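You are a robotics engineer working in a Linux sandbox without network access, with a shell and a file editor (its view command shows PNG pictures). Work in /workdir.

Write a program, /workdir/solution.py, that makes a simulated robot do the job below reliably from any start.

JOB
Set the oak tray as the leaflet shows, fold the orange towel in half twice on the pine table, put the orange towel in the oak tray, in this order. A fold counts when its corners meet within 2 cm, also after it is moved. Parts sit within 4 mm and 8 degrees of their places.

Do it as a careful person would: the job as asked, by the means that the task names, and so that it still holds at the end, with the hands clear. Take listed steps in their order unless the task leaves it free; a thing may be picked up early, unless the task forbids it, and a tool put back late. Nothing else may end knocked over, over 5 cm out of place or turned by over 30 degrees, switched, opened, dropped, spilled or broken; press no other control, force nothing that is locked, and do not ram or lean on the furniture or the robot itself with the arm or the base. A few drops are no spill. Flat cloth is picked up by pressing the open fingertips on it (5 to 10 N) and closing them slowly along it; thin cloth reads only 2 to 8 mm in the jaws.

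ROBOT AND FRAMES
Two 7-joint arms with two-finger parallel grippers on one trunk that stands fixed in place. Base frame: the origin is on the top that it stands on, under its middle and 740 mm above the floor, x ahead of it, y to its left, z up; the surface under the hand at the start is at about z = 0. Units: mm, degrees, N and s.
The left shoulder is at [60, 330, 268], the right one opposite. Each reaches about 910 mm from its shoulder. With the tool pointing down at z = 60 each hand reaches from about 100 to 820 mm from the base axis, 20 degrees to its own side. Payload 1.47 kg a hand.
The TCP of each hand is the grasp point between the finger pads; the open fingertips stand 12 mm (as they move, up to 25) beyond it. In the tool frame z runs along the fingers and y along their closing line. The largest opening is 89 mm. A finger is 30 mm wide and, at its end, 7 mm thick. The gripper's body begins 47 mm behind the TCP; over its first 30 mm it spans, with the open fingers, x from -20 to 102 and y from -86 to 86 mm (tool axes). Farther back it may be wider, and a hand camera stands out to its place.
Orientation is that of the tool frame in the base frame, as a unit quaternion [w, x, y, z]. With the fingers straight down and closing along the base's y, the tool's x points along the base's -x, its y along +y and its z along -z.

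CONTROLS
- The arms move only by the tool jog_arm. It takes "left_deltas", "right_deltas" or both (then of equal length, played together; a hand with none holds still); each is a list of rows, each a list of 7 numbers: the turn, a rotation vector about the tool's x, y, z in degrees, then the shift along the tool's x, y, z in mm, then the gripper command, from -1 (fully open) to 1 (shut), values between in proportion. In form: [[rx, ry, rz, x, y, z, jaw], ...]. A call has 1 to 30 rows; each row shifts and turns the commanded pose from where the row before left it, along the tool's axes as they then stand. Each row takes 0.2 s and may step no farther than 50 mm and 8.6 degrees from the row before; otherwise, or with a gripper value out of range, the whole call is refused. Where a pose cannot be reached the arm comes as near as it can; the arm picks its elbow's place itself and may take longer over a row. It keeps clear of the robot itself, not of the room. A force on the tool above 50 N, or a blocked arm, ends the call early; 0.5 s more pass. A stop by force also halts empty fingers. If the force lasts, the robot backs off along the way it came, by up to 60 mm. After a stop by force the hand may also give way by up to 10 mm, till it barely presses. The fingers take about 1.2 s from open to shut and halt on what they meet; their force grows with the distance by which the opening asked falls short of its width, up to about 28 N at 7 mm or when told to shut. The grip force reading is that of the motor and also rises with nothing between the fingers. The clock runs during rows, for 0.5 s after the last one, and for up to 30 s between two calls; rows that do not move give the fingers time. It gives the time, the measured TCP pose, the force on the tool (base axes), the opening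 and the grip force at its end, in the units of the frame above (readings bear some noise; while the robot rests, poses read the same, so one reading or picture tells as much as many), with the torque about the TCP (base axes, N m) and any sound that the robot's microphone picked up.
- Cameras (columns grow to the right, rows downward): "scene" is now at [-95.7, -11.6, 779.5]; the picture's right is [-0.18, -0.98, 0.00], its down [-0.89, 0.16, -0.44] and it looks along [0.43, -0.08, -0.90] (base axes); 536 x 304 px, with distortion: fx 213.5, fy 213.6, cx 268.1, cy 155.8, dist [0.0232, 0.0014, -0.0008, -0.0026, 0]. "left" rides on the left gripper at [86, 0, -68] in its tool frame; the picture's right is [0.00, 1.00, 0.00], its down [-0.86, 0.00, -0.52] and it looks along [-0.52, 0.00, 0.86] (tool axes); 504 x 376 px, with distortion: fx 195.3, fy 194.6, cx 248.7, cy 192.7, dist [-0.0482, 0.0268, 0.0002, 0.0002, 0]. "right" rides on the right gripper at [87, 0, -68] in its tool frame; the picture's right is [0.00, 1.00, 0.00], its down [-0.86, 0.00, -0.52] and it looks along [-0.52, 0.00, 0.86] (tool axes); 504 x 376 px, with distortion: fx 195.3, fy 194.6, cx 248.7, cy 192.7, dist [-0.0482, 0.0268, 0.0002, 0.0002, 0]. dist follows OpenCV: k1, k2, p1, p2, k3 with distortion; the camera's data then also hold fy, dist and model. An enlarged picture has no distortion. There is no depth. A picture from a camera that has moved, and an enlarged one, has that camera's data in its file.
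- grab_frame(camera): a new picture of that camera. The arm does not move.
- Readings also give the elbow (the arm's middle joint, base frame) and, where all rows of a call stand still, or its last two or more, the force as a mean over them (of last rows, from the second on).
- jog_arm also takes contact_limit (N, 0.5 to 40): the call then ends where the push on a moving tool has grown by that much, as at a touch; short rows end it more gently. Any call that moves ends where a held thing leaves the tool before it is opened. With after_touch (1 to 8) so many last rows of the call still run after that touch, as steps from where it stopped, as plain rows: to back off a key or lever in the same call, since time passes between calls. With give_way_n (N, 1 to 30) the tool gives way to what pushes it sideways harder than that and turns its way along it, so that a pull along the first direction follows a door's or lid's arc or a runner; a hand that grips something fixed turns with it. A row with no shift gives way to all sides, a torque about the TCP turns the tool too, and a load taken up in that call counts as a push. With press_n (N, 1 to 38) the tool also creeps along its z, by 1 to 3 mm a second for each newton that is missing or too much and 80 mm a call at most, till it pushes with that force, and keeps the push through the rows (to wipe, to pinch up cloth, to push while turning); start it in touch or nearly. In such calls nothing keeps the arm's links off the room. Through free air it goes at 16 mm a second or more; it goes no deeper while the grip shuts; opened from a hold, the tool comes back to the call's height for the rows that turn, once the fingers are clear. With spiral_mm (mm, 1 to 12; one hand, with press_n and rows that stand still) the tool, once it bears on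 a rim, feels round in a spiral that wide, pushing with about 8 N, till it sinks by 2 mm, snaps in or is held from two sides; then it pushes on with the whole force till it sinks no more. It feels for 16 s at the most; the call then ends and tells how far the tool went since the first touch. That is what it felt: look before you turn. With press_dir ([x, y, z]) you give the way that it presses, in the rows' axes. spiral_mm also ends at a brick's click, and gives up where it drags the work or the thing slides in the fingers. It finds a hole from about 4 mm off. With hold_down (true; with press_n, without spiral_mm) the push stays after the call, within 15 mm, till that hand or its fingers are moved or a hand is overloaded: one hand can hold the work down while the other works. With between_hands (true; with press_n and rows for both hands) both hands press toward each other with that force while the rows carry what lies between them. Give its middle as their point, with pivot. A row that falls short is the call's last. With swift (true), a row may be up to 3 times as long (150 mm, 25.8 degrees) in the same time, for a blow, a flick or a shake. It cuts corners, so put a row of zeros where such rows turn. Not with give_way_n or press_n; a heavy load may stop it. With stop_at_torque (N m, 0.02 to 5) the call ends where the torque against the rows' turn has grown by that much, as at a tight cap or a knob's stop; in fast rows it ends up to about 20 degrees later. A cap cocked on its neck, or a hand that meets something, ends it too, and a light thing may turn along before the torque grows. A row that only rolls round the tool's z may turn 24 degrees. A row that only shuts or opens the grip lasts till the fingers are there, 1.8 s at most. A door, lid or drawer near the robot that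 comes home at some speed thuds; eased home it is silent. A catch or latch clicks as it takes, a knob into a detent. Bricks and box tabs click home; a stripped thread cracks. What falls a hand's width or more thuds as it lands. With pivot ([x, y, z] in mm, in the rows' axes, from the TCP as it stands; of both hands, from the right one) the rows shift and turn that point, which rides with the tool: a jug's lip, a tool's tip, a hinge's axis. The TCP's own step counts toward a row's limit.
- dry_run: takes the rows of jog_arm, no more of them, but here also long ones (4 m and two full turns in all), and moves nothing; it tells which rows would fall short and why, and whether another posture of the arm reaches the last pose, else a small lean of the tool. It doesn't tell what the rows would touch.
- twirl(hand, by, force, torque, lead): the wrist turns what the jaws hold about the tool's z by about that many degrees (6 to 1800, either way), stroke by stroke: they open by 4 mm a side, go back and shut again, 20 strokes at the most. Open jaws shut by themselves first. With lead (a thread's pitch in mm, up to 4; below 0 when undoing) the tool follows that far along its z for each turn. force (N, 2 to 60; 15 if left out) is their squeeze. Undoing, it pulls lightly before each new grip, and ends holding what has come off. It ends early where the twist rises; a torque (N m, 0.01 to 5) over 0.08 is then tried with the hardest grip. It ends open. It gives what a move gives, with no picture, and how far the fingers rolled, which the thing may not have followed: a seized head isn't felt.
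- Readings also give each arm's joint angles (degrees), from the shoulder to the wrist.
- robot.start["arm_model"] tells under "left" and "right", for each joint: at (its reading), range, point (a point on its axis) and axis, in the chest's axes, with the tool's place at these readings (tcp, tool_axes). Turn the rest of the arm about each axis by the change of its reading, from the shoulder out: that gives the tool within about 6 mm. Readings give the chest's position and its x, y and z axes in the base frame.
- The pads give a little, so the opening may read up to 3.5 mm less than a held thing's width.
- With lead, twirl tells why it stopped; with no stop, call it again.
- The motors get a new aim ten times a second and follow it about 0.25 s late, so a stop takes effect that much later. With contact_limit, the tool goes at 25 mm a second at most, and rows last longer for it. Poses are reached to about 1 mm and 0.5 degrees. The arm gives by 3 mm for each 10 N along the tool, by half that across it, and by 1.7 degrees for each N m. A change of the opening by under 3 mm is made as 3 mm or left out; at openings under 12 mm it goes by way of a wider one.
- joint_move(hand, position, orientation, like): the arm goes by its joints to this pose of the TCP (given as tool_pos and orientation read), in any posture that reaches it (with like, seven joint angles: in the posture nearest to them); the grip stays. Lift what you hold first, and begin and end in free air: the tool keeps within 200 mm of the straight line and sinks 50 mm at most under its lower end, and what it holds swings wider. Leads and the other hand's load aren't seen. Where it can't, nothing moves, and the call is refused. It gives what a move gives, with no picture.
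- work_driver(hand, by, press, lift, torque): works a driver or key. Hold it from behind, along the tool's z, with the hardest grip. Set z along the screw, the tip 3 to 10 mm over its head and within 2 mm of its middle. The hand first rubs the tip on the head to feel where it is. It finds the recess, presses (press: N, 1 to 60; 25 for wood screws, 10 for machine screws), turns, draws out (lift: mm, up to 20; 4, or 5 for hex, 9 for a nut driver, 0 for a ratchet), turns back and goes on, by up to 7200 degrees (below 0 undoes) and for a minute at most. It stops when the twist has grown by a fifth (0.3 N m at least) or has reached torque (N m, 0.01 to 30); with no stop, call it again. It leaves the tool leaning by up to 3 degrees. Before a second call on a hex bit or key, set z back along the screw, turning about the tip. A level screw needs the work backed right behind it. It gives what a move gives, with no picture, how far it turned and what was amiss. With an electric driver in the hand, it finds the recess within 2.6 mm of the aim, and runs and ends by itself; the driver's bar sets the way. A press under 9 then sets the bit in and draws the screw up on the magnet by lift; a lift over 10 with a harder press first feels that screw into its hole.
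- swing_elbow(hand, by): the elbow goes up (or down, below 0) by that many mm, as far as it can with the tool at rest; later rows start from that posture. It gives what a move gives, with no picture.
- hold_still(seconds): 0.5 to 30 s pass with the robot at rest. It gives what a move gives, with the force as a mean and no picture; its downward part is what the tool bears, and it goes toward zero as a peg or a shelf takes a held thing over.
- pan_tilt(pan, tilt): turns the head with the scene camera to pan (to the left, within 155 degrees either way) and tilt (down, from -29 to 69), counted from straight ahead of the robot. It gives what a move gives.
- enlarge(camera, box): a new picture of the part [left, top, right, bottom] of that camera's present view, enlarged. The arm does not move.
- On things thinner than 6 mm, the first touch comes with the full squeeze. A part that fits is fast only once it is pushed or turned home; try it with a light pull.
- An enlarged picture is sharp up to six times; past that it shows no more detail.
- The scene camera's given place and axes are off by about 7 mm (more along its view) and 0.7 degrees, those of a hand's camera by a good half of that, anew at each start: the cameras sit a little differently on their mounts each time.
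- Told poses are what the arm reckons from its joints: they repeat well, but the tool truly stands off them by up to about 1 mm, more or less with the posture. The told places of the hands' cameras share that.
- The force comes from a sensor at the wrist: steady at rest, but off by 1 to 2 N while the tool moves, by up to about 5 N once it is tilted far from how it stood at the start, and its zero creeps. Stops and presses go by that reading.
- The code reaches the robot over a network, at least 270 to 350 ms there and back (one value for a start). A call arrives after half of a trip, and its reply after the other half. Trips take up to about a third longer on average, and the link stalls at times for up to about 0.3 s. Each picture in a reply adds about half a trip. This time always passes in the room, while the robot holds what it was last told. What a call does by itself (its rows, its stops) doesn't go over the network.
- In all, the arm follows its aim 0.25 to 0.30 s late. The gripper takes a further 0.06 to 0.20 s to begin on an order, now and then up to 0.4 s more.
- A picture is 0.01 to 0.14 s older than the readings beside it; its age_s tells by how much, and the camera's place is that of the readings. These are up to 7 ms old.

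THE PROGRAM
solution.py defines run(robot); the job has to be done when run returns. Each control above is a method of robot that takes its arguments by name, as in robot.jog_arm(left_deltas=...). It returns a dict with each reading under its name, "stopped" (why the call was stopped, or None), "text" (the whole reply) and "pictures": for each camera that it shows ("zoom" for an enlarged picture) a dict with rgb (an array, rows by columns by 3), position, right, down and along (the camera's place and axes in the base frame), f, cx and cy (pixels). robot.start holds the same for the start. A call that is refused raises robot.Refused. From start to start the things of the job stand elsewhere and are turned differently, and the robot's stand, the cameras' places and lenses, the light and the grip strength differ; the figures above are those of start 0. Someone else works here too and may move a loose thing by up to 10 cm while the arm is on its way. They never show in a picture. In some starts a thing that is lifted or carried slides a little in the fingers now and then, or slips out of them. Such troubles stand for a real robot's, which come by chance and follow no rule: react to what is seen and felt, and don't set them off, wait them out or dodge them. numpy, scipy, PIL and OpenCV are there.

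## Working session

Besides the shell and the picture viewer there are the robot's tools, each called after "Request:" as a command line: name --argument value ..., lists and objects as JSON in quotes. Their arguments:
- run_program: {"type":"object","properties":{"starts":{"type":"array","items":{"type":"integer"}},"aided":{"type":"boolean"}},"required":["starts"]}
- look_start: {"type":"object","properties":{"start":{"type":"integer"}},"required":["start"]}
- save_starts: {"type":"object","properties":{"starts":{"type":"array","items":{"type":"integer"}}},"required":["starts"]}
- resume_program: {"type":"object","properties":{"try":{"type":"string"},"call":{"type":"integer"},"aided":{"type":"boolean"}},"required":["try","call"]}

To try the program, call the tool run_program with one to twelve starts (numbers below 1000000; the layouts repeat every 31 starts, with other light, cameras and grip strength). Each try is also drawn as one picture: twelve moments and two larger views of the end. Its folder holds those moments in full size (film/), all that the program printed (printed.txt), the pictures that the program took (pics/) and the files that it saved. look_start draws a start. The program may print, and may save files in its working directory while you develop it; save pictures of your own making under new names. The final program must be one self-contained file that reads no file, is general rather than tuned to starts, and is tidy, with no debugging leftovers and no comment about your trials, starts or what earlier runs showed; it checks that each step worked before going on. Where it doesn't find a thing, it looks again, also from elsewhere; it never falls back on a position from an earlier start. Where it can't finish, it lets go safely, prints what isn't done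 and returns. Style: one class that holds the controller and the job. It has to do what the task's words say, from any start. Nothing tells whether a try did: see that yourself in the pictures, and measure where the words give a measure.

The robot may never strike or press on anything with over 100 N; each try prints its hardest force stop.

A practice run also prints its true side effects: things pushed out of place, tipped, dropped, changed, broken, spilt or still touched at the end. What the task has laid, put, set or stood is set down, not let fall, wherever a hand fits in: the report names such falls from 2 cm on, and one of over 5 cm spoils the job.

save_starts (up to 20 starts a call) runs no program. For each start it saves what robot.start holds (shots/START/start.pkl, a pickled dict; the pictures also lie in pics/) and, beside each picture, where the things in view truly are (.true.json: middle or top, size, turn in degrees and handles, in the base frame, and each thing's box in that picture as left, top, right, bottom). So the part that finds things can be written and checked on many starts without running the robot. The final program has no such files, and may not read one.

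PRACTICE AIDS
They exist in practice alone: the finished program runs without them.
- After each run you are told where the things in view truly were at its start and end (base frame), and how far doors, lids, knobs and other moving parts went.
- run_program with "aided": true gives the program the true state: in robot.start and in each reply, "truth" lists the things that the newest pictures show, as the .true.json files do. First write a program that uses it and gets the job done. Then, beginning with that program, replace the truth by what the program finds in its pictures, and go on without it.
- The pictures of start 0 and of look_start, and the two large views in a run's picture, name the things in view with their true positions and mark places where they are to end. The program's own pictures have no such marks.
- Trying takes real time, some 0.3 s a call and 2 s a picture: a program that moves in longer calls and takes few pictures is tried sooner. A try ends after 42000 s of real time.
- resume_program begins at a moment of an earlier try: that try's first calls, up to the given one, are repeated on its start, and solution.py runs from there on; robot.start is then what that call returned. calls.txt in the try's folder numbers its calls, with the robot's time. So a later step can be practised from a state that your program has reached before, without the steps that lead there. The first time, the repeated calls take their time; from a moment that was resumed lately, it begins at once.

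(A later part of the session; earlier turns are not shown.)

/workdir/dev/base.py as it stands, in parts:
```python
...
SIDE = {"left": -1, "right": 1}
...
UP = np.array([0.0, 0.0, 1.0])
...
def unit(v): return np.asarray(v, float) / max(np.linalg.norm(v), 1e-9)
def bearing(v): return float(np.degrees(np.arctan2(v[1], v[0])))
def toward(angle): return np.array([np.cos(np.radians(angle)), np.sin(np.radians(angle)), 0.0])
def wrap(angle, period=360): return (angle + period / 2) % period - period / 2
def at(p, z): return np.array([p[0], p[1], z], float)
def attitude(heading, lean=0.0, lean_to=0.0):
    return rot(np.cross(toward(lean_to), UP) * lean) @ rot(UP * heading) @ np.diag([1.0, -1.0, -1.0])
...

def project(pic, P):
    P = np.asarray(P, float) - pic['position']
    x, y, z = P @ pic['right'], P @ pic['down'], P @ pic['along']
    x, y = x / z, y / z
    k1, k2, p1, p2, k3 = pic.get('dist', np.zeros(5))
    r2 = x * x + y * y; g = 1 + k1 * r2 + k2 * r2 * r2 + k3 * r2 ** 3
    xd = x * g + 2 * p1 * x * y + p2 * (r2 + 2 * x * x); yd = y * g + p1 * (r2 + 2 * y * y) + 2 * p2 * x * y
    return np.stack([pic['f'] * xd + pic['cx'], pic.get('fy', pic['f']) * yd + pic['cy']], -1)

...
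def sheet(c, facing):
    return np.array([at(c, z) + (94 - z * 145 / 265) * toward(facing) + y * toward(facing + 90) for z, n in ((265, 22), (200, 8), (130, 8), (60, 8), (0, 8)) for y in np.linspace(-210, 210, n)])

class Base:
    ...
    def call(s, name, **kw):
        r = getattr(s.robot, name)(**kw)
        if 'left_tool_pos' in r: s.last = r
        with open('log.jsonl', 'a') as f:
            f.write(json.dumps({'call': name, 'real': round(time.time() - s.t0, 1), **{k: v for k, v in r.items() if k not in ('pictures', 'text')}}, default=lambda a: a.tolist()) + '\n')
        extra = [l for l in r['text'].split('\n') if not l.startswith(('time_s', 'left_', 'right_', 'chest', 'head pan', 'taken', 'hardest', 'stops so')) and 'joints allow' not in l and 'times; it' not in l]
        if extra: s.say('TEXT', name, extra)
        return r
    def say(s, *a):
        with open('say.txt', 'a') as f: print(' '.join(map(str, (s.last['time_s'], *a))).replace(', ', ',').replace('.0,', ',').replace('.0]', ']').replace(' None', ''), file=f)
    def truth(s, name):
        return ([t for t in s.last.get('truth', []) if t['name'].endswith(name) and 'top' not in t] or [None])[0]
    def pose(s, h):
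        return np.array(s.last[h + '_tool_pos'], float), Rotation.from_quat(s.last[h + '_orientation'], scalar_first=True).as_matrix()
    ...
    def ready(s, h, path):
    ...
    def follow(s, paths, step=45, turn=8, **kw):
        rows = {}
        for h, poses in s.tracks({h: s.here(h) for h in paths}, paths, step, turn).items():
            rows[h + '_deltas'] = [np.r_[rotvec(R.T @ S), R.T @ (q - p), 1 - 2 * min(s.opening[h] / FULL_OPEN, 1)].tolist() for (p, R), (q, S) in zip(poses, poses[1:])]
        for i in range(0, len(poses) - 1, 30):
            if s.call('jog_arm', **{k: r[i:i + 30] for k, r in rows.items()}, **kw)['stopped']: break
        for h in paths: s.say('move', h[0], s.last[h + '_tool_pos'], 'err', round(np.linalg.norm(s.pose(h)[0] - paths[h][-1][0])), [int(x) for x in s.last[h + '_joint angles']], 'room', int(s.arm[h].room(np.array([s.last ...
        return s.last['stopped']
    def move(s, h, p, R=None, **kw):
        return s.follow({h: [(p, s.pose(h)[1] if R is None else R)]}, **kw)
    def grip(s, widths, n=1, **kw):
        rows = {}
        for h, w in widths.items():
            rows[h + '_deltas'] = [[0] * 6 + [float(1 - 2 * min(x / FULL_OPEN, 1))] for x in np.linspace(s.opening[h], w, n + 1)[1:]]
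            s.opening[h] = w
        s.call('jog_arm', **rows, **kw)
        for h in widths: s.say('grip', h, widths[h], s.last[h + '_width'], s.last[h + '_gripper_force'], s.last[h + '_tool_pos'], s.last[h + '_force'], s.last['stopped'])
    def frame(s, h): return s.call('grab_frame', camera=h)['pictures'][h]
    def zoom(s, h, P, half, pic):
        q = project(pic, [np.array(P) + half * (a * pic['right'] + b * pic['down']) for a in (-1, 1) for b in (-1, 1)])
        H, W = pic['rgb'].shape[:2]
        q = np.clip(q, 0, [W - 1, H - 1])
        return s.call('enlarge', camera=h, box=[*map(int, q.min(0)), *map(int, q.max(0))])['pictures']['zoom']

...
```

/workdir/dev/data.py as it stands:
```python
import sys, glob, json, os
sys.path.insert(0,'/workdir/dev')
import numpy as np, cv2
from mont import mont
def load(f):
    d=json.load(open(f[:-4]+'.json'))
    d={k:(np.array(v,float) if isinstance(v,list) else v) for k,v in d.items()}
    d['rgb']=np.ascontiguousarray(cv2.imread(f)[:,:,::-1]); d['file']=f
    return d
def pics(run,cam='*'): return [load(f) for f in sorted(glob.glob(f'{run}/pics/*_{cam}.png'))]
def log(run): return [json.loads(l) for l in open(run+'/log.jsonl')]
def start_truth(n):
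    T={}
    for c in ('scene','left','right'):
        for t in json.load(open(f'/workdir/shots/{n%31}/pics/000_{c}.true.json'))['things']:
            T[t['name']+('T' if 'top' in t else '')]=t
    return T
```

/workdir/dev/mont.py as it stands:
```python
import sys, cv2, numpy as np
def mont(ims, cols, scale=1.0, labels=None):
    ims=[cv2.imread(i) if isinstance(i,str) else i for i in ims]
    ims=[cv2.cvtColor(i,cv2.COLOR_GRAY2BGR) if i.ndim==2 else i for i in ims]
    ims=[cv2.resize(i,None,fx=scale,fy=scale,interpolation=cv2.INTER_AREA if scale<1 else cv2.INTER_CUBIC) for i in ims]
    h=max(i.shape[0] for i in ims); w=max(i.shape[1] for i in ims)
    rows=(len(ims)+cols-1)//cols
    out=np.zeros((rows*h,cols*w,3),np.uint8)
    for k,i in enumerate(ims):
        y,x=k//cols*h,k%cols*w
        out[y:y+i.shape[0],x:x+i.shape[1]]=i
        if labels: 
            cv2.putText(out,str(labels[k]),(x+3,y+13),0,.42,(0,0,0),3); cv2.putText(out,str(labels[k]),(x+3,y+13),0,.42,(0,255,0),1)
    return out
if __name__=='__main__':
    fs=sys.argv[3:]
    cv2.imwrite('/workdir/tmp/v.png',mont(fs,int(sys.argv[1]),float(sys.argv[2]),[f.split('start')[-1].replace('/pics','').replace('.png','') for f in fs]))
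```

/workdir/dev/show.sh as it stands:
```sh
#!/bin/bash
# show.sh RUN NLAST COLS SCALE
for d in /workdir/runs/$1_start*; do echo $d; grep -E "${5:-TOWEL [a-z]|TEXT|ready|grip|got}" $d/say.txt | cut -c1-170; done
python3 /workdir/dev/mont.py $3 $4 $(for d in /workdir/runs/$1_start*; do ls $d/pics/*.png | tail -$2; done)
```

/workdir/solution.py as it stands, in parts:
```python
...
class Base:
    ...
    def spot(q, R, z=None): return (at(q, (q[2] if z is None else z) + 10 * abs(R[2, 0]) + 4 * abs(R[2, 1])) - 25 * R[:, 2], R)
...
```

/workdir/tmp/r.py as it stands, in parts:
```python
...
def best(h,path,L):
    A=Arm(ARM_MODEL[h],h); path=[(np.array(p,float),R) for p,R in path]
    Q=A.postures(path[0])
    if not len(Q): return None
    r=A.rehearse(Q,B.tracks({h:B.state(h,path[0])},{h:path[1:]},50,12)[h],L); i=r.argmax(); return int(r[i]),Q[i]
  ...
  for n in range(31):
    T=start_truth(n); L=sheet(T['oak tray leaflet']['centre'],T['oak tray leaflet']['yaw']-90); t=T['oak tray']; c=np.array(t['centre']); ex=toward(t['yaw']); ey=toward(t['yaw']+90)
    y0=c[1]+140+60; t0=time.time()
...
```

View /workdir/tmp/v.png

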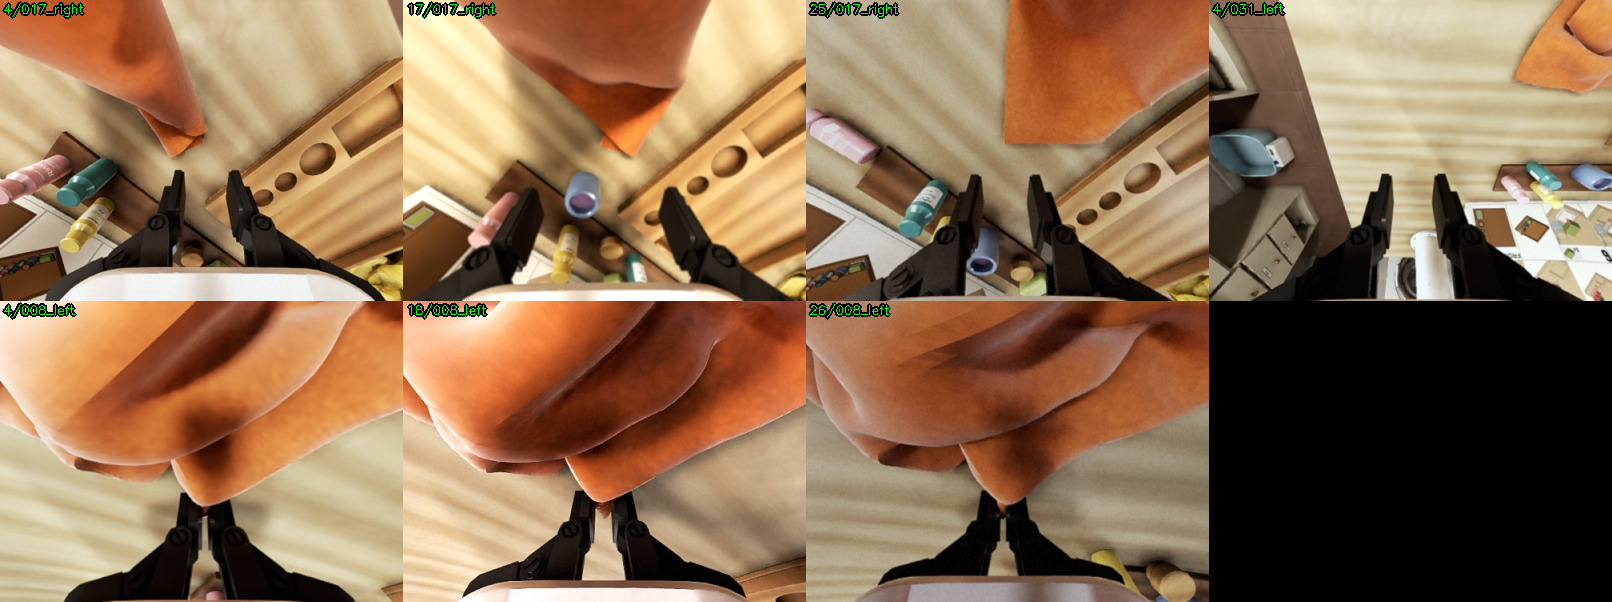

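```bash
cd /workdir && cat > tmp/r2.py <<'E'
import sys; sys.path.insert(0,'tmp')
from r import *
LS=[]
for n in (2,5,12,16,17,18,21,24,1,26):
    T=start_truth(n); L=sheet(T['oak tray leaflet']['centre'],T['oak tray leaflet']['yaw']-90); LS.append((L,T['oak tray']['centre'][1]+140+60))
Rr=attitude(70,30,25)
for x in (520,580,640):
  for to in (20,40,60,80):
    side=attitude(to,75,to); out=[]
    for L,y0 in LS:
        p=np.array([x,y0+20,160.])
        tw=best('right',[(p-110*side[:,2]+40*side[:,1],side),(p-100*side[:,2]-40*side[:,1],side),(p+20*side[:,2],side),([530,y0,280],Rr)],L)
        out.append(tw and (tw[0],int(tw[1][0])))
    print(x,to,str(out).replace(' ',''))
print('near pinch')
for x in (430,470):
  for lean in (0,8):
    R=attitude(45,lean,45); out=[]
    for L,y0 in LS:
        tw=best('right',[([x,y0,140],R),([x,y0,26],R),([x+60,y0,200],Rr)],L); out.append(tw and (tw[0],int(tw[1][0])))
    print(x,lean,str(out).replace(' ',''))
E
python3 tmp/r2.py
```

```text
520 20 [(-12,90),(-5,170),(-8,170),(-7,100),(-4,160),(-10,170),(-10,10),(-11,10),(-11,90),(-13,90)]
520 40 [(2,100),(0,70),(-8,70),(4,90),(2,120),(-4,70),(3,110),(3,110),(2,100),(-9,70)]
520 60 [(7,120),(-3,160),(-3,160),(-4,100),(18,110),(-11,170),(0,150),(0,150),(7,120),(10,140)]
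520 80 [(27,110),(33,70),(33,70),(25,120),(37,80),(32,70),(34,70),(34,70),(31,110),(28,20)]
580 20 [(-3,70),(15,30),(15,20),(-8,70),(19,20),(16,30),(7,10),(14,20),(-3,70),(3,100)]
580 40 [(-7,80),(5,120),(5,120),(4,100),(0,130),(5,120),(-1,50),(-1,50),(-10,80),(0,60)]
580 60 [(15,80),(28,80),(28,80),(8,80),(25,90),(24,90),(28,80),(28,80),(33,80),(13,140)]
580 80 [(11,120),(34,40),(35,50),(33,120),(38,60),(31,40),(33,40),(36,60),(29,50),(38,120)]
640 20 [(3,120),(11,140),(15,20),(1,110),(21,10),(15,30),(10,10),(15,10),(3,120),(1,60)]
640 40 [(9,100),(7,100),(7,100),(5,140),(8,130),(6,100),(9,100),(9,100),(12,100),(-11,110)]
640 60 [(5,70),(28,60),(28,70),(12,60),(32,60),(25,60),(21,70),(32,70),(17,70),(20,60)]
640 80 [(1,130),(19,40),(28,40),(19,130),(38,40),(17,40),(23,30),(34,40),(18,40),(28,130)]
near pinch
430 0 [(23,150),(44,60),(55,60),(33,60),(60,50),(40,60),(45,60),(54,100),(46,80),(40,90)]
430 8 [(22,50),(48,70),(55,50),(34,60),(60,100),(43,60),(47,60),(54,110),(45,50),(38,130)]
470 0 [(18,40),(39,60),(50,60),(29,60),(62,60),(35,60),(40,50),(58,60),(44,60),(44,50)]
470 8 [(20,50),(43,60),(54,60),(31,60),(66,70),(39,60),(43,60),(59,80),(47,60),(44,70)]
```

```bash
cd /workdir
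python3 - <<'E'
import re
s=open('dev/base.py').read()
s=s.replace("def project(pic, P):","def spot(q, R, z=None): return at(q, (q[2] if z is None else z) + 10 * abs(R[2, 0]) + 4 * abs(R[2, 1])) - 25 * R[:, 2], R\n\ndef project(pic, P):")
open('dev/base.py','w').write(s)
E
cat > dev/e1.py <<'E'
def run(robot):
    s = Base(robot)
    def corners(tag=''): return np.array(s.T(tag)['own_corners'])
    def pinch(h, i, a=None, d=4, w=34, then=[]):
        k = corners()
        if a is None: a = bearing(unit(k[i - 1] - k[i]) + unit(k[(i + 1) % 4] - k[i]))
        for d, w in ((d, w), (0, 40), (20, 60)):
            p, R = spot(corners()[i] + d * toward(a), attitude(a), 1.5)
            s.opening[h] = w
            s.ready(h, [(p + 90 * UP, R), (p, R), (p + 90 * UP, R)] + then); s.frame(h)
            s.move(h, p, R, step=30)
            s.grip({h: 0})
            if s.last[h + '_width'] > 1: return (p + 90 * UP, R)
        raise SystemExit
    s.frame('scene')
    tray = s.truth('oak tray'); y0 = tray['centre'][1] + 140 + 60
    Rr = attitude(70, 30, 25); Rl = attitude(-70, 20, -10); Rh = attitude(-130, 35, -20); side = attitude(80, 75, 80)
    both = lambda y1, *xz: {'left': [spot([x, y1, z], Rl) for x, z in xz], 'right': [spot([x, y0, z], Rr) for x, z in xz]}
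    diag = both(y0 + 465, (500, 270), (430, 235), (670, 25))
    lay = lambda y1: both(y1, (480, 340), (410, 290), (450, 255), (725, 25))
    s.follow({'left': [([480, 300, 330], attitude(-110))], 'right': [([480, -260, 330], attitude(110))]})
    t = s.T(); k = np.array(t['own_corners']); high = np.array([535, y0 + 110, 610])
    up = pinch('left', 1, bearing(np.array(t['centre']) - k[1]), d=16, w=60, then=[(high, Rh)] + diag['left'])
    s.follow({'left': [(up[0] + 120 * UP, up[1]), (high, Rh)]}, step=40)
    c = np.array([520, y0 + 20, 160])
    s.ready('right', [(c - 130 * side[:, 2], side), (c, side)] + diag['right'] + lay(0)['right'])
    k = corners('hang'); s.frame('right')
    turn = np.clip(wrap(-100 - bearing(k[3] - k[1])), -55, 70)
    s.move('left', high, attitude(-130 + turn, 35, -20)); s.call('hold_still', seconds=1); k = corners('turned'); s.frame('right')
    g = k[3] + 6 * UP - 12 * side[:, 2]
    s.follow({'right': [(g - 70 * side[:, 2], side), (g, side)]}, step=25); s.grip({'right': 0}); s.frame('right')
    if s.last['right_width'] < 1: return
    s.follow({h: diag[h][:1] for h in SIDE}, step=35); s.T('diag')
    s.follow({h: diag[h][1:] for h in SIDE}, step=25); s.T('diag laid')
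    s.move('left', s.pose('left')[0] - 15 * UP); s.grip({'left': 30})
    s.follow({'left': [spot([650, y0 + 480, 120], Rl), ([520, y0 + 300, 250], attitude(0))]}); s.frame('left')
    def spread(ups):
        first = both(y0 + 360, (480, 340))
        s.follow({h: [ups.get(h, first[h][0])] + first[h] for h in SIDE}, step=35)
        s.move('left', *spot([480, y0 + 420, 340], Rl), contact_limit=1.5); s.T('edge')
        y1 = (s.pose('left')[0] + 25 * Rl[:, 2])[1] - 7
        s.follow(lay(y1), step=25); s.T('laid flat'); s.frame('scene')
        return y1
    y1 = spread({'left': pinch('left', 2, then=lay(y0 + 390)['left']), 'right': spot([650, y0, 100], Rr)})
    s.follow(both(y1, (720, 8))); s.grip({'right': 25, 'left': 25})
    s.follow({h: [(s.pose(h)[0] + [10, -SIDE[h] * 15, 20], R), (s.pose(h)[0] + [-30, 0, 130], R)] for h, R in (('left', Rl), ('right', Rr))}); s.T('rough')
    fold = ((680, 70), (620, 110), (560, 110))
    y1 = spread({h: pinch(h, i, then=lay(y1)[h] + both(y1, *fold, (440, 5))[h]) for h, i in (('left', 1), ('right', 0))})
    s.follow(both(y1, *fold), step=20); k = corners('top')
    s.frame('left'); s.frame('right')
    s.follow({h: [spot(k[i] + [dx, 0, 0], R, z) for dx, z in ((50, 70), (10, 25), (0, 7))] for h, i, R in (('left', 2, Rl), ('right', 3, Rr))}, step=20); s.T('over')
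    s.grip({'right': 20, 'left': 20})
    s.follow({h: [(s.pose(h)[0] + [-20, -SIDE[h] * 15, 15], R), (s.pose(h)[0] + [30, 0, 130], R)] for h, R in (('left', Rl), ('right', Rr))}); s.T('fold1'); s.frame('left'); s.frame('right')
E
cat dev/base.py dev/e1.py > solution.py
```

```text
(no output)
```

Request:
run_program --starts '[4,25,13]' --aided true

```text
start 4: the program ran to its end; ended at 117 s after 52 calls; force stops 0; side effects: none; picture: runs/014_start4/film.png
truly, at the start (base frame, mm): oak tray middle [577.0, -181.0, 12.0], turned 89.0 degrees; teal miniature middle [387.0, 99.0, 44.0], turned -121.0 degrees; pink miniature middle [345.0, 147.0, 44.0], turned 90.0 degrees; yellow miniature middle [329.0, 65.0, 44.0], turned 85.0 degrees; stoneware crock middle [371.0, -28.0, 31.0], turned -157.0 degrees; wide cork middle [353.0, -102.0, 19.0], turned 3.0 degrees; china dish middle [324.0, -261.0, 20.0], turned 79.0 degrees; olive soap tablet middle [345.0, -164.0, 19.0], turned 90.0 degrees; orange towel middle [598.0, 281.0, 20.0], its own corners [[573.0, 349.0, 3.0], [493.0, 234.0, 15.0], [687.0, 241.0, 3.0], [671.0, 328.0, 9.0]], 30% lying open; pine table top [340.0, -10.0, 0.0], turned -90.0 degrees; oak tray top [576.0, -219.0, 6.0], turned 89.0 degrees; yellow t-shirt middle [606.0, -441.0, 31.0], its own corners (two of the hem, then the upper outer ends) [[574.0, -453.0, 9.0], [600.0, -460.0, 1.0], [664.0, -528.0, 1.0], [579.0, -342.0, 2.0]], the middle of its top edge [650.0, -425.0, 2.0], 22% lying open; oak tray leaflet middle [165.0, 21.0, 133.0], turned 91.0 degrees; toiletries board middle [345.0, -50.0, 4.0], turned 90.0 degrees
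truly, at the end (base frame, mm): oak tray middle [577.0, -181.0, 12.0], turned 89.0 degrees; teal miniature middle [387.0, 99.0, 44.0], turned -121.0 degrees; pink miniature middle [345.0, 147.0, 44.0], turned 90.0 degrees; yellow miniature middle [329.0, 65.0, 44.0], turned 85.0 degrees; stoneware crock middle [371.0, -28.0, 31.0], turned -157.0 degrees; wide cork middle [353.0, -102.0, 19.0], turned 3.0 degrees; china dish middle [324.0, -261.0, 20.0], turned 79.0 degrees; olive soap tablet middle [345.0, -164.0, 19.0], turned 90.0 degrees; orange towel middle [515.0, 72.0, 18.0], its own corners [[503.0, 158.0, 29.0], [415.0, 104.0, 47.0], [564.0, 192.0, 34.0], [459.0, 78.0, 44.0]], 28% lying open; pine table top [340.0, -10.0, 0.0], turned -90.0 degrees; oak tray top [576.0, -219.0, 6.0], turned 89.0 degrees; toiletries board middle [345.0, -50.0, 4.0], turned 90.0 degrees; oak tray leaflet middle [165.0, 21.0, 133.0], turned 91.0 degrees

start 25: the program ran to its end; ended at 119 s after 52 calls; force stops 0; side effects: none; picture: runs/014_start25/film.png
truly, at the start (base frame, mm): oak tray middle [573.0, -186.0, 12.0], turned 91.0 degrees; teal miniature middle [384.0, 85.0, 44.0], turned 127.0 degrees; pink miniature middle [368.0, 211.0, 14.0], turned 1.0 degrees; yellow miniature middle [345.0, 35.0, 44.0], turned 90.0 degrees; stoneware crock middle [361.0, -25.0, 31.0], turned 158.0 degrees; wide cork middle [359.0, -112.0, 19.0], turned -95.0 degrees; china dish middle [345.0, -237.0, 20.0], turned 90.0 degrees; olive soap tablet middle [345.0, -164.0, 19.0], turned 90.0 degrees; orange towel middle [579.0, 283.0, 20.0], its own corners [[547.0, 348.0, 3.0], [473.0, 231.0, 15.0], [666.0, 247.0, 3.0], [636.0, 334.0, 8.0]], 31%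 lying open; pine table top [340.0, -10.0, 0.0], turned -90.0 degrees; oak tray top [574.0, -224.0, 6.0], turned 91.0 degrees; yellow t-shirt middle [606.0, -441.0, 31.0], its own corners (two of the hem, then the upper outer ends) [[574.0, -453.0, 9.0], [600.0, -460.0, 1.0], [664.0, -528.0, 1.0], [579.0, -342.0, 2.0]], the middle of its top edge [650.0, -425.0, 2.0], 22% lying open; oak tray leaflet middle [168.0, 41.0, 133.0], turned 91.0 degrees; toiletries board middle [345.0, -50.0, 4.0], turned 90.0 degrees
truly, at the end (base frame, mm): oak tray middle [573.0, -186.0, 12.0], turned 91.0 degrees; teal miniature middle [384.0, 85.0, 44.0], turned 127.0 degrees; pink miniature middle [368.0, 211.0, 14.0], turned 1.0 degrees; yellow miniature middle [345.0, 35.0, 44.0], turned 90.0 degrees; stoneware crock middle [361.0, -25.0, 31.0], turned 158.0 degrees; wide cork middle [359.0, -112.0, 19.0], turned -95.0 degrees; china dish middle [345.0, -237.0, 20.0], turned 90.0 degrees; olive soap tablet middle [345.0, -164.0, 19.0], turned 90.0 degrees; orange towel middle [546.0, 188.0, 6.0], its own corners [[509.0, -19.0, 17.0], [457.0, 366.0, 9.0], [456.0, 377.0, 5.0], [516.0, -13.0, 5.0]], 51% lying open; pine table top [340.0, -10.0, 0.0], turned -90.0 degrees; oak tray top [574.0, -224.0, 6.0], turned 91.0 degrees; toiletries board middle [345.0, -50.0, 4.0], turned 90.0 degrees; oak tray leaflet middle [168.0, 41.0, 133.0], turned 91.0 degrees

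start 13: the program ran to its end; ended at 122 s after 57 calls; force stops 0; side effects: none; picture: runs/014_start13/film.png
truly, at the start (base frame, mm): oak tray middle [568.0, -219.0, 12.0], turned 94.0 degrees; teal miniature middle [373.0, -93.0, 44.0], turned -162.0 degrees; pink miniature middle [423.0, 90.0, 14.0], turned -90.0 degrees; yellow miniature middle [345.0, -15.0, 44.0], turned 90.0 degrees; stoneware crock middle [420.0, -7.0, 23.0], turned 110.0 degrees; wide cork middle [345.0, -150.0, 19.0], turned 90.0 degrees; china dish middle [309.0, -315.0, 20.0], turned -123.0 degrees; olive soap tablet middle [345.0, -214.0, 19.0], turned 90.0 degrees; orange towel middle [573.0, 224.0, 22.0], its own corners [[546.0, 294.0, 3.0], [479.0, 165.0, 15.0], [667.0, 199.0, 3.0], [535.0, 279.0, 53.0]], 29% lying open; pine table top [340.0, -60.0, 0.0], turned -90.0 degrees; oak tray top [571.0, -256.0, 6.0], turned 94.0 degrees; toiletries board middle [345.0, -100.0, 4.0], turned 90.0 degrees; oak tray leaflet middle [174.0, 40.0, 133.0], turned 89.0 degrees
truly, at the end (base frame, mm): oak tray middle [568.0, -219.0, 12.0], turned 94.0 degrees; teal miniature middle [373.0, -93.0, 44.0], turned -162.0 degrees; pink miniature middle [423.0, 90.0, 14.0], turned -90.0 degrees; yellow miniature middle [345.0, -15.0, 44.0], turned 90.0 degrees; stoneware crock middle [420.0, -7.0, 23.0], turned 110.0 degrees; wide cork middle [345.0, -150.0, 19.0], turned 90.0 degrees; china dish middle [309.0, -315.0, 20.0], turned -123.0 degrees; olive soap tablet middle [345.0, -214.0, 19.0], turned 90.0 degrees; orange towel middle [554.0, 156.0, 8.0], its own corners [[479.0, -37.0, 3.0], [494.0, 349.0, 10.0], [493.0, 353.0, 4.0], [504.0, -41.0, 5.0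]], 48% lying open; pine table top [340.0, -60.0, 0.0], turned -90.0 degrees; oak tray top [571.0, -256.0, 6.0], turned 94.0 degrees; toiletries board middle [345.0, -100.0, 4.0], turned 90.0 degrees; oak tray leaflet middle [174.0, 40.0, 133.0], turned 89.0 degrees
```

```bash
cd /workdir && dev/show.sh 014 8 8 0.45 "TOWEL (tu|e|l|r|to|o|f)|TEXT|grip .* 0 "
```

```text
/workdir/runs/014_start13
11.6 grip left 0 12.8 27.7 [492,173.8,26.4] [0.1,-0.1,0.1]
26.2 TOWEL turned [[536,54,239],[559,95,600],[536,79,370],[549,25,148]] 0.15 top 605.0 d [364,231,228,96,133,457]
31.6 grip right 0 2.6 27.8 [546.9,13.5,156.7] [0.1,0.1,-0.2]
53.0 grip left 0 3.5 27.9 [514.5,295.6,27.8] [0.2,0,3.5]
58.5 TEXT jog_arm ["stopped in row 1 (left hand): the force on the tool changed by as much as was asked; the commanded pose now lies on the row's line,as far along as the
58.5 TOWEL edge [[453,-17,108],[480,365,106],[476,363,349],[477,-22,347]] 0.14 top 372.0 d [382,243,385,240,450,455]
64.2 TOWEL laid flat [[496,-29,6],[515,369,3],[722,357,37],[722,-22,33]] 0.85 top 59.0 d [398,210,379,227,448,443]
69.2 TOWEL rough [[496,-29,6],[514,369,3],[777,351,-27],[764,-34,-14]] 0.96 top 10.0 d [398,265,385,268,473,474]
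78.9 grip left 0 3.8 11.6 [516.9,366.2,27.3] [-0.4,-0.5,0.9]
89.4 grip right 0 0.0 0.0 [494.7,-15.3,25.7] [-0.3,0,0]
98.9 grip right 0 6.1 4.6 [509.2,-1.5,29] [0.5,1.1,5.3]
104.2 TEXT jog_arm ["stopped in row 1 (left hand): the force on the tool changed by as much as was asked; the commanded pose now lies on the row's line,as far along as th
104.2 TOWEL edge [[469,-36,346],[491,357,335],[472,359,94],[480,-36,110]] 0.12 top 354.0 d [393,241,395,236,468,452]
109.7 TOWEL laid flat [[714,-37,34],[735,355,23],[500,356,6],[507,-43,6]] 0.86 top 40.0 d [392,235,399,208,448,458]
113.4 TOWEL top [[549,-39,118],[571,352,107],[497,355,6],[506,-43,6]] 0.49 top 123.0 d [391,125,398,120,412,412]
117.0 TOWEL over [[501,-49,11],[512,351,6],[494,356,3],[504,-42,3]] 0.47 top 23.0 d [400,18,398,11,405,393]
121.2 TOWEL fold1 [[479,-37,3],[494,349,10],[493,353,4],[504,-41,5]] 0.48 top 26.0 d [386,7,394,25,390,390]
/workdir/runs/014_start25
12.2 grip left 0 3.6 28.1 [487.2,238.1,26.6] [0,0,-0.1]
29.8 TOWEL turned [[526,149,257],[537,133,588],[542,94,385],[504,49,163]] 0.15 top 621.0 d [331,206,229,138,140,434]
38.4 grip right 0 3.2 12.3 [502.2,37.5,171.5] [-0.2,-0.3,0]
60.5 grip left 0 4.0 28.0 [520.8,365.6,27.2] [-0.2,-1,3]
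66.8 TEXT jog_arm ["stopped in row 2 (left hand): the force on the tool changed by as much as was asked; the commanded pose now lies on the row's line,as far along as the
66.8 TOWEL edge [[417,84,170],[461,395,122],[476,415,353],[487,23,336]] 0.18 top 367.0 d [317,232,392,190,382,429]
72.3 TOWEL laid flat [[559,4,29],[520,393,3],[721,407,40],[732,23,21]] 0.74 top 53.0 d [391,204,384,174,434,426]
77.7 TOWEL rough [[557,-4,5],[520,393,3],[712,408,15],[737,17,14]] 0.79 top 23.0 d [398,192,391,181,440,434]
84.0 grip left 0 2.0 27.8 [523.5,388.8,27.3] [-0.6,-0.8,4.1]
94.5 grip right 0 4.8 8.9 [552.4,9.2,27.6] [-0.5,2.3,3.9]
100.2 TEXT jog_arm ["stopped in row 2 (left hand): the force on the tool changed by as much as was asked; the commanded pose now lies on the row's line,as far along as th
100.2 TOWEL edge [[475,13,352],[478,409,342],[507,388,65],[502,-1,122]] 0.13 top 358.0 d [396,279,393,232,473,465]
105.7 TOWEL laid flat [[720,10,39],[725,403,29],[460,381,4],[518,-13,7]] 0.89 top 46.0 d [393,267,398,205,454,465]
109.6 TOWEL top [[555,12,126],[557,402,112],[459,381,5],[516,-13,7]] 0.52 top 132.0 d [390,146,398,127,400,430]
113.5 TOWEL over [[510,-15,22],[456,384,9],[455,378,2],[516,-13,7]] 0.5 top 29.0 d [402,9,395,16,397,401]
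117.6 TOWEL fold1 [[509,-19,17],[457,366,9],[456,377,5],[516,-13,5]] 0.51 top 20.0 d [388,11,394,15,399,383]
/workdir/runs/014_start4
14.9 grip left 0 5.9 7.5 [508.2,240.9,27.6] [1,-0.1,2]
29.1 TOWEL turned [[548,103,241],[557,136,610],[542,129,374],[540,52,154]] 0.15 top 610.0 d [370,236,233,101,135,463]
34.2 grip right 0 2.3 27.6 [537.8,40.3,162.9] [-1,-0.5,-0.1]
55.5 grip left 0 3.6 27.9 [498.8,339.5,27.6] [0.4,-0.2,2.6]
60.8 TEXT jog_arm ["stopped in row 1 (left hand): the force on the tool changed by as much as was asked; the commanded pose now lies on the row's line,as far along as the
60.8 TOWEL edge [[460,24,89],[488,407,109],[477,402,348],[484,21,338]] 0.11 top 366.0 d [384,239,381,250,458,448]
66.4 TOWEL laid flat [[478,13,5],[512,411,3],[721,393,33],[728,20,22]] 0.87 top 51.0 d [399,211,373,250,451,447]
71.1 TOWEL rough [[478,13,5],[512,411,3],[728,392,27],[716,11,33]] 0.87 top 33.0 d [399,218,381,239,454,450]
80.7 grip left 0 3.6 5.2 [515.7,406.4,27.6] [0.8,-0.2,3.9]
86.8 grip right 0 3.6 28.0 [474.1,28.8,27.5] [0.2,0.7,4]
89.1 TEXT jog_arm ['stopped in row 8 (left hand): the held thing left the tool; the commanded pose is now the measured one']
95.4 TOWEL edge [[473,20,227],[390,265,3],[591,324,20],[489,2,3]] 0.51 top 231.0 d [342,210,338,225,386,281]
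101.9 TOWEL laid flat [[719,14,39],[427,122,22],[599,203,35],[518,83,70]] 0.34 top 70.0 d [311,190,148,214,223,110]
105.6 TOWEL top [[554,15,124],[427,122,23],[599,204,34],[511,85,64]] 0.29 top 132.0 d [194,190,151,101,214,100]
111.1 TOWEL over [[510,81,29],[420,121,28],[585,205,15],[484,89,24]] 0.28 top 58.0 d [98,185,154,27,145,71]
115.6 TOWEL fold1 [[503,158,29],[415,104,47],[564,192,34],[459,78,44]] 0.28 top 52.0 d [104,173,155,92,70,51]
```

View /workdir/tmp/v.png

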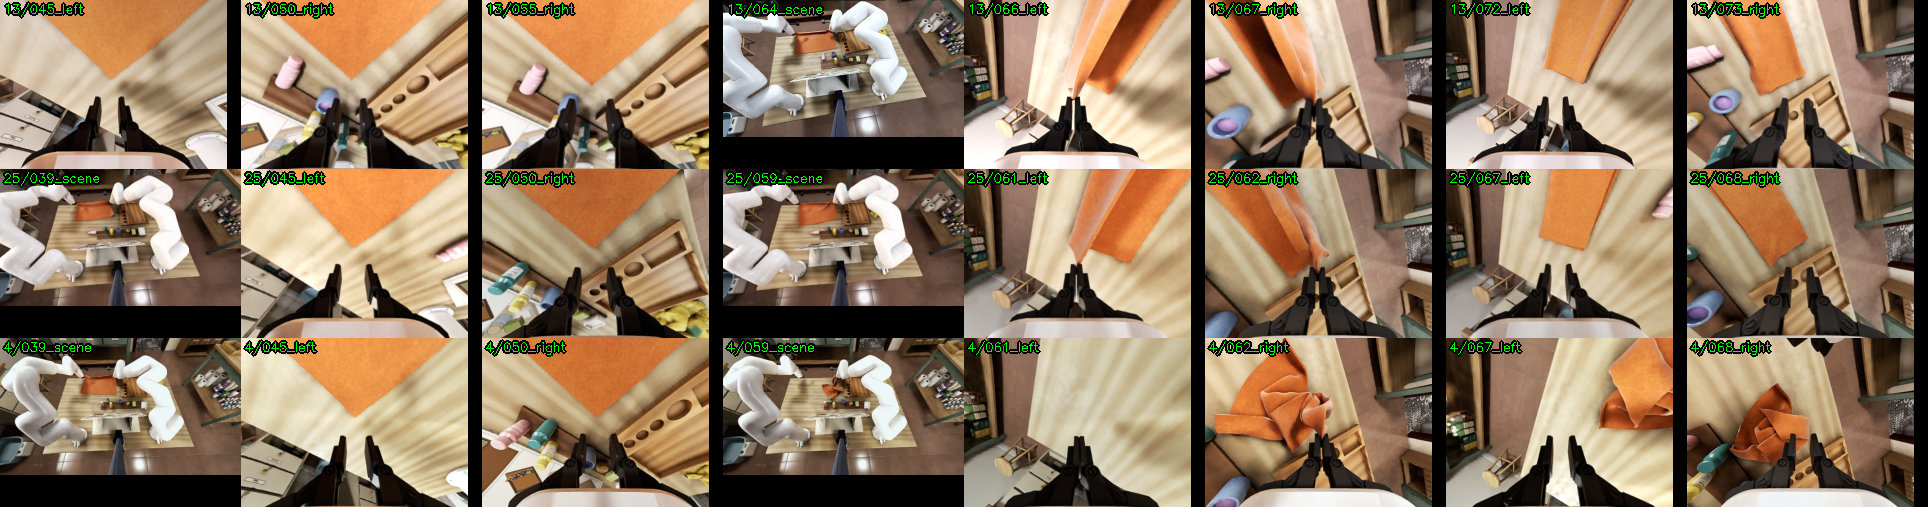

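```bash
cd /workdir
python3 - <<'E'
s=open('dev/base.py').read()
s=s.replace("""        for h in widths: s.say('grip'""","""        for _ in range(3):
            if any(w == 0 and s.last[h + '_gripper_force'] < 20 for h, w in widths.items()): s.call('hold_still', seconds=.6)
        for h in widths: s.say('grip'""")
open('dev/base.py','w').write(s)
E
cat > dev/e2.py <<'E'
def run(robot):
    s = Base(robot); h = 'left'
    def corners(tag=''): return np.array(s.T(tag)['own_corners'])
    s.move('right', [500, -200, 250], attitude(60, 20, 25))
    k = corners('start'); A, B = at((k[1] + k[2]) / 2, 0), at((k[0] + k[3]) / 2, 0)
    u = unit(B - A); v = np.cross(UP, u); a = bearing(u); L = np.linalg.norm(B - A)
    du, dv, hd, w, turn = {'a': (3, 3, 45, 36, 90), 'b': (12, 55, 0, 70, 0), 'c': (12, 55, 90, 80, 0), 'd': (3, 128, -45, 40, -90)}[VAR]
    q = A + du * u + dv * v; e = B - du * u + dv * v
    R = attitude(a + hd)
    path = [spot(q + f * (e - q), attitude(a + hd + turn * f), z) for f, z in ((.04, 55), (.22, 130), (.5, 160), (.75, 120), (.93, 60), (1, 20))]
    s.opening[h] = w
    s.ready(h, [spot(q, R, 90), spot(q, R, 3)] + path)
    s.move(h, *spot(q, R, 1.5), step=30)
    s.grip({h: 0}); s.T('pinched'); s.frame('left')
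    s.follow({h: path[:3]}, step=25); s.T('top'); s.zoom('scene', at((q + e) / 2, 60), 230, s.frame('scene'))
    s.follow({h: path[3:]}, step=25); s.T('over'); s.zoom('scene', e - 100 * u, 170, s.frame('scene'))
    s.grip({h: 25}); s.T('open')
    s.follow({h: [(path[-1][0] + 30 * u + 15 * UP, path[-1][1]), (path[-1][0] + 120 * UP, path[-1][1]), (at(e - 100 * u, 200), attitude(a + 90))]}); s.T('fold2'); s.frame('left')
E
cat > dev/var.sh <<'E'
#!/bin/bash
(cat /workdir/dev/base.py; echo "VAR = $2"; cat /workdir/dev/$1.py) > /workdir/solution.py
E
chmod +x dev/var.sh; dev/var.sh e2 "'a'"
```

```text
(no output)
```

Request:
resume_program --try "014_start13" --call 57 --aided true

```text
start 13: the program ran to its end; ended at 148 s after 17 calls; force stops 0; side effects: none; picture: runs/015_start13/film.png
truly, at the start (base frame, mm): oak tray middle [568.0, -219.0, 12.0], turned 94.0 degrees; teal miniature middle [373.0, -93.0, 44.0], turned -162.0 degrees; pink miniature middle [423.0, 90.0, 14.0], turned -90.0 degrees; yellow miniature middle [345.0, -15.0, 44.0], turned 90.0 degrees; stoneware crock middle [420.0, -7.0, 23.0], turned 110.0 degrees; wide cork middle [345.0, -150.0, 19.0], turned 90.0 degrees; china dish middle [309.0, -315.0, 20.0], turned -123.0 degrees; olive soap tablet middle [345.0, -214.0, 19.0], turned 90.0 degrees; orange towel middle [573.0, 224.0, 22.0], its own corners [[546.0, 294.0, 3.0], [479.0, 165.0, 15.0], [667.0, 199.0, 3.0], [535.0, 279.0, 53.0]], 29% lying open; pine table top [340.0, -60.0, 0.0], turned -90.0 degrees; oak tray top [571.0, -256.0, 6.0], turned 94.0 degrees; toiletries board middle [345.0, -100.0, 4.0], turned 90.0 degrees; oak tray leaflet middle [174.0, 40.0, 133.0], turned 89.0 degrees
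truly, at the end (base frame, mm): oak tray middle [568.0, -219.0, 12.0], turned 94.0 degrees; teal miniature middle [373.0, -93.0, 44.0], turned -162.0 degrees; pink miniature middle [423.0, 90.0, 14.0], turned -90.0 degrees; yellow miniature middle [345.0, -15.0, 44.0], turned 90.0 degrees; stoneware crock middle [420.0, -7.0, 23.0], turned 110.0 degrees; wide cork middle [345.0, -150.0, 19.0], turned 90.0 degrees; china dish middle [309.0, -315.0, 20.0], turned -123.0 degrees; olive soap tablet middle [345.0, -214.0, 19.0], turned 90.0 degrees; orange towel middle [547.0, 55.0, 16.0], its own corners [[473.0, -34.0, 5.0], [509.0, -52.0, 30.0], [503.0, -50.0, 30.0], [498.0, -38.0, 3.0]], 25% lying open; pine table top [340.0, -60.0, 0.0], turned -90.0 degrees; oak tray top [571.0, -256.0, 6.0], turned 94.0 degrees; toiletries board middle [345.0, -100.0, 4.0], turned 90.0 degrees; oak tray leaflet middle [174.0, 40.0, 133.0], turned 89.0 degrees; yellow t-shirt middle [606.0, -492.0, 31.0], its own corners (two of the hem, then the upper outer ends) [[574.0, -503.0, 9.0], [600.0, -510.0, 1.0], [664.0, -578.0, 1.0], [579.0, -392.0, 2.0]], the middle of its top edge [649.0, -475.0, 2.0], 22% lying open
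```

```bash
cd /workdir && dev/var.sh e2 "'b'"
```

```text
(no output)
```

Request:
resume_program --try "014_start13" --call 57 --aided true

```text
start 13: the program ran to its end; ended at 146 s after 14 calls; force stops 0; side effects: none; picture: runs/016_start13/film.png
truly, at the start (base frame, mm): oak tray middle [568.0, -219.0, 12.0], turned 94.0 degrees; teal miniature middle [373.0, -93.0, 44.0], turned -162.0 degrees; pink miniature middle [423.0, 90.0, 14.0], turned -90.0 degrees; yellow miniature middle [345.0, -15.0, 44.0], turned 90.0 degrees; stoneware crock middle [420.0, -7.0, 23.0], turned 110.0 degrees; wide cork middle [345.0, -150.0, 19.0], turned 90.0 degrees; china dish middle [309.0, -315.0, 20.0], turned -123.0 degrees; olive soap tablet middle [345.0, -214.0, 19.0], turned 90.0 degrees; orange towel middle [573.0, 224.0, 22.0], its own corners [[546.0, 294.0, 3.0], [479.0, 165.0, 15.0], [667.0, 199.0, 3.0], [535.0, 279.0, 53.0]], 29% lying open; pine table top [340.0, -60.0, 0.0], turned -90.0 degrees; oak tray top [571.0, -256.0, 6.0], turned 94.0 degrees; toiletries board middle [345.0, -100.0, 4.0], turned 90.0 degrees; oak tray leaflet middle [174.0, 40.0, 133.0], turned 89.0 degrees
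truly, at the end (base frame, mm): oak tray middle [568.0, -219.0, 12.0], turned 94.0 degrees; teal miniature middle [373.0, -93.0, 44.0], turned -162.0 degrees; pink miniature middle [423.0, 90.0, 14.0], turned -90.0 degrees; yellow miniature middle [345.0, -15.0, 44.0], turned 90.0 degrees; stoneware crock middle [420.0, -7.0, 23.0], turned 110.0 degrees; wide cork middle [345.0, -150.0, 19.0], turned 90.0 degrees; china dish middle [309.0, -315.0, 20.0], turned -123.0 degrees; olive soap tablet middle [345.0, -214.0, 19.0], turned 90.0 degrees; orange towel middle [552.0, -7.0, 18.0], its own corners [[470.0, -62.0, 4.0], [480.0, -40.0, 37.0], [514.0, -23.0, 34.0], [496.0, -67.0, 3.0]], 23% lying open; pine table top [340.0, -60.0, 0.0], turned -90.0 degrees; oak tray top [571.0, -256.0, 6.0], turned 94.0 degrees; toiletries board middle [345.0, -100.0, 4.0], turned 90.0 degrees; oak tray leaflet middle [174.0, 40.0, 133.0], turned 89.0 degrees; yellow t-shirt middle [606.0, -492.0, 31.0], its own corners (two of the hem, then the upper outer ends) [[574.0, -503.0, 9.0], [600.0, -510.0, 1.0], [664.0, -578.0, 1.0], [579.0, -392.0, 2.0]], the middle of its top edge [649.0, -475.0, 2.0], 22% lying open
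```

```bash
cd /workdir && dev/var.sh e2 "'c'"
```

```text
(no output)
```

Request:
resume_program --try "014_start13" --call 57 --aided true

```text
start 13: the program ran to its end; ended at 146 s after 14 calls; force stops 0; side effects: none; picture: runs/017_start13/film.png
truly, at the start (base frame, mm): oak tray middle [568.0, -219.0, 12.0], turned 94.0 degrees; teal miniature middle [373.0, -93.0, 44.0], turned -162.0 degrees; pink miniature middle [423.0, 90.0, 14.0], turned -90.0 degrees; yellow miniature middle [345.0, -15.0, 44.0], turned 90.0 degrees; stoneware crock middle [420.0, -7.0, 23.0], turned 110.0 degrees; wide cork middle [345.0, -150.0, 19.0], turned 90.0 degrees; china dish middle [309.0, -315.0, 20.0], turned -123.0 degrees; olive soap tablet middle [345.0, -214.0, 19.0], turned 90.0 degrees; orange towel middle [573.0, 224.0, 22.0], its own corners [[546.0, 294.0, 3.0], [479.0, 165.0, 15.0], [667.0, 199.0, 3.0], [535.0, 279.0, 53.0]], 29% lying open; pine table top [340.0, -60.0, 0.0], turned -90.0 degrees; oak tray top [571.0, -256.0, 6.0], turned 94.0 degrees; toiletries board middle [345.0, -100.0, 4.0], turned 90.0 degrees; oak tray leaflet middle [174.0, 40.0, 133.0], turned 89.0 degrees
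truly, at the end (base frame, mm): oak tray middle [568.0, -219.0, 12.0], turned 94.0 degrees; teal miniature middle [373.0, -93.0, 44.0], turned -162.0 degrees; pink miniature middle [423.0, 90.0, 14.0], turned -90.0 degrees; yellow miniature middle [345.0, -15.0, 44.0], turned 90.0 degrees; stoneware crock middle [420.0, -7.0, 23.0], turned 110.0 degrees; wide cork middle [345.0, -150.0, 19.0], turned 90.0 degrees; china dish middle [309.0, -315.0, 20.0], turned -123.0 degrees; olive soap tablet middle [345.0, -214.0, 19.0], turned 90.0 degrees; orange towel middle [551.0, 45.0, 11.0], its own corners [[473.0, -7.0, 4.0], [476.0, -79.0, 3.0], [487.0, -70.0, 9.0], [498.0, -11.0, 3.0]], 31% lying open; pine table top [340.0, -60.0, 0.0], turned -90.0 degrees; oak tray top [571.0, -256.0, 6.0], turned 94.0 degrees; toiletries board middle [345.0, -100.0, 4.0], turned 90.0 degrees; yellow t-shirt middle [606.0, -492.0, 31.0], its own corners (two of the hem, then the upper outer ends) [[574.0, -503.0, 9.0], [600.0, -510.0, 1.0], [664.0, -578.0, 1.0], [579.0, -392.0, 2.0]], the middle of its top edge [649.0, -475.0, 2.0], 22% lying open; oak tray leaflet middle [174.0, 40.0, 133.0], turned 89.0 degrees
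```

```bash
cd /workdir && for r in 015 016 017; do grep -E "TOWEL [a-z]|TEXT|grip" runs/${r}_start13/say.txt | cut -c1-150; done; python3 dev/mont.py 4 0.8 $(for r in 015 016 017; do ls runs/${r}_start13/pics/*.png | grep -v scene | tail -4; done)
```

```text
124.1 TOWEL start [[479,-37,3],[494,349,10],[493,353,4],[504,-41,5]] 0.48 top 26.0 d [386,7,394,25,390,390]
134.1 grip left 0 5.1 17.1 [496.4,348.3,27.8] [0.4,-0.6,2.7]
134.1 TOWEL pinched [[474,-29,3],[494,351,12],[495,353,12],[498,-34,5]] 0.47 top 28.0 d [380,2,387,24,382,385]
138.0 TOWEL top [[474,-29,4],[494,155,169],[491,156,168],[498,-34,5]] 0.3 top 186.0 d [247,3,250,24,247,250]
142.1 TOWEL over [[473,-34,5],[495,-39,30],[490,-41,30],[498,-38,3]] 0.24 top 52.0 d [33,5,28,25,31,27]
144.5 grip left 25 25.6 0.2 [494.4,-36.3,46] [-0.2,-0.1,0.1]
144.5 TOWEL open [[473,-34,5],[497,-41,35],[488,-39,26],[498,-38,3]] 0.24 top 58.0 d [39,12,25,25,26,32]
147.5 TOWEL fold2 [[473,-34,5],[509,-52,30],[503,-50,30],[498,-38,3]] 0.25 top 49.0 d [47,6,29,25,42,32]
124.3 TOWEL start [[479,-37,3],[494,349,10],[493,353,4],[504,-41,5]] 0.48 top 26.0 d [386,7,394,25,390,390]
130.5 grip left 0 12.5 28.2 [550,339.1,31.7] [-1.6,-0.8,10.8]
130.5 TOWEL pinched [[479,-36,4],[505,342,10],[519,353,2],[504,-40,5]] 0.45 top 27.0 d [378,19,393,25,391,382]
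134.3 TOWEL top [[479,-37,4],[526,162,104],[534,169,118],[504,-40,5]] 0.25 top 170.0 d [227,17,239,25,241,226]
138.2 TOWEL over [[477,-43,5],[502,-16,40],[523,-1,20],[503,-47,2]] 0.22 top 44.0 d [50,32,53,26,64,49]
141.8 grip left 25 25.0 0.1 [550,-30.3,53.2] [-0.3,-0.2,3.2]
141.8 TOWEL open [[478,-46,5],[496,-18,38],[524,-3,22],[504,-49,2]] 0.22 top 44.0 d [46,35,54,26,65,48]
145.8 TOWEL fold2 [[470,-62,4],[480,-40,37],[514,-23,34],[496,-67,3]] 0.23 top 73.0 d [40,38,56,26,66,46]
124.3 TOWEL start [[479,-37,3],[494,349,10],[493,353,4],[504,-41,5]] 0.48 top 26.0 d [386,7,394,25,390,390]
132.1 grip left 0 8.3 27.2 [550.8,337.3,30.3] [-0.6,-2.1,7.2]
132.1 TOWEL pinched [[476,-5,4],[492,367,22],[510,362,15],[500,-10,5]] 0.46 top 30.0 d [372,19,372,24,368,377]
136.1 TOWEL top [[476,-6,5],[481,173,176],[496,175,148],[500,-10,5]] 0.27 top 179.0 d [247,31,233,24,231,251]
139.9 TOWEL over [[474,-12,5],[480,-20,47],[496,-8,31],[499,-16,2]] 0.25 top 50.0 d [43,25,30,25,34,49]
142.2 grip left 25 25.6 0.1 [545.6,-26.7,44.6] [-0.3,-0.5,0.7]
142.2 TOWEL open [[473,-7,4],[480,-38,43],[498,-3,40],[499,-9,3]] 0.26 top 43.0 d [50,39,37,26,44,52]
145.3 TOWEL fold2 [[473,-7,4],[476,-79,3],[487,-70,9],[498,-11,3]] 0.31 top 30.0 d [72,15,60,25,64,71]
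```

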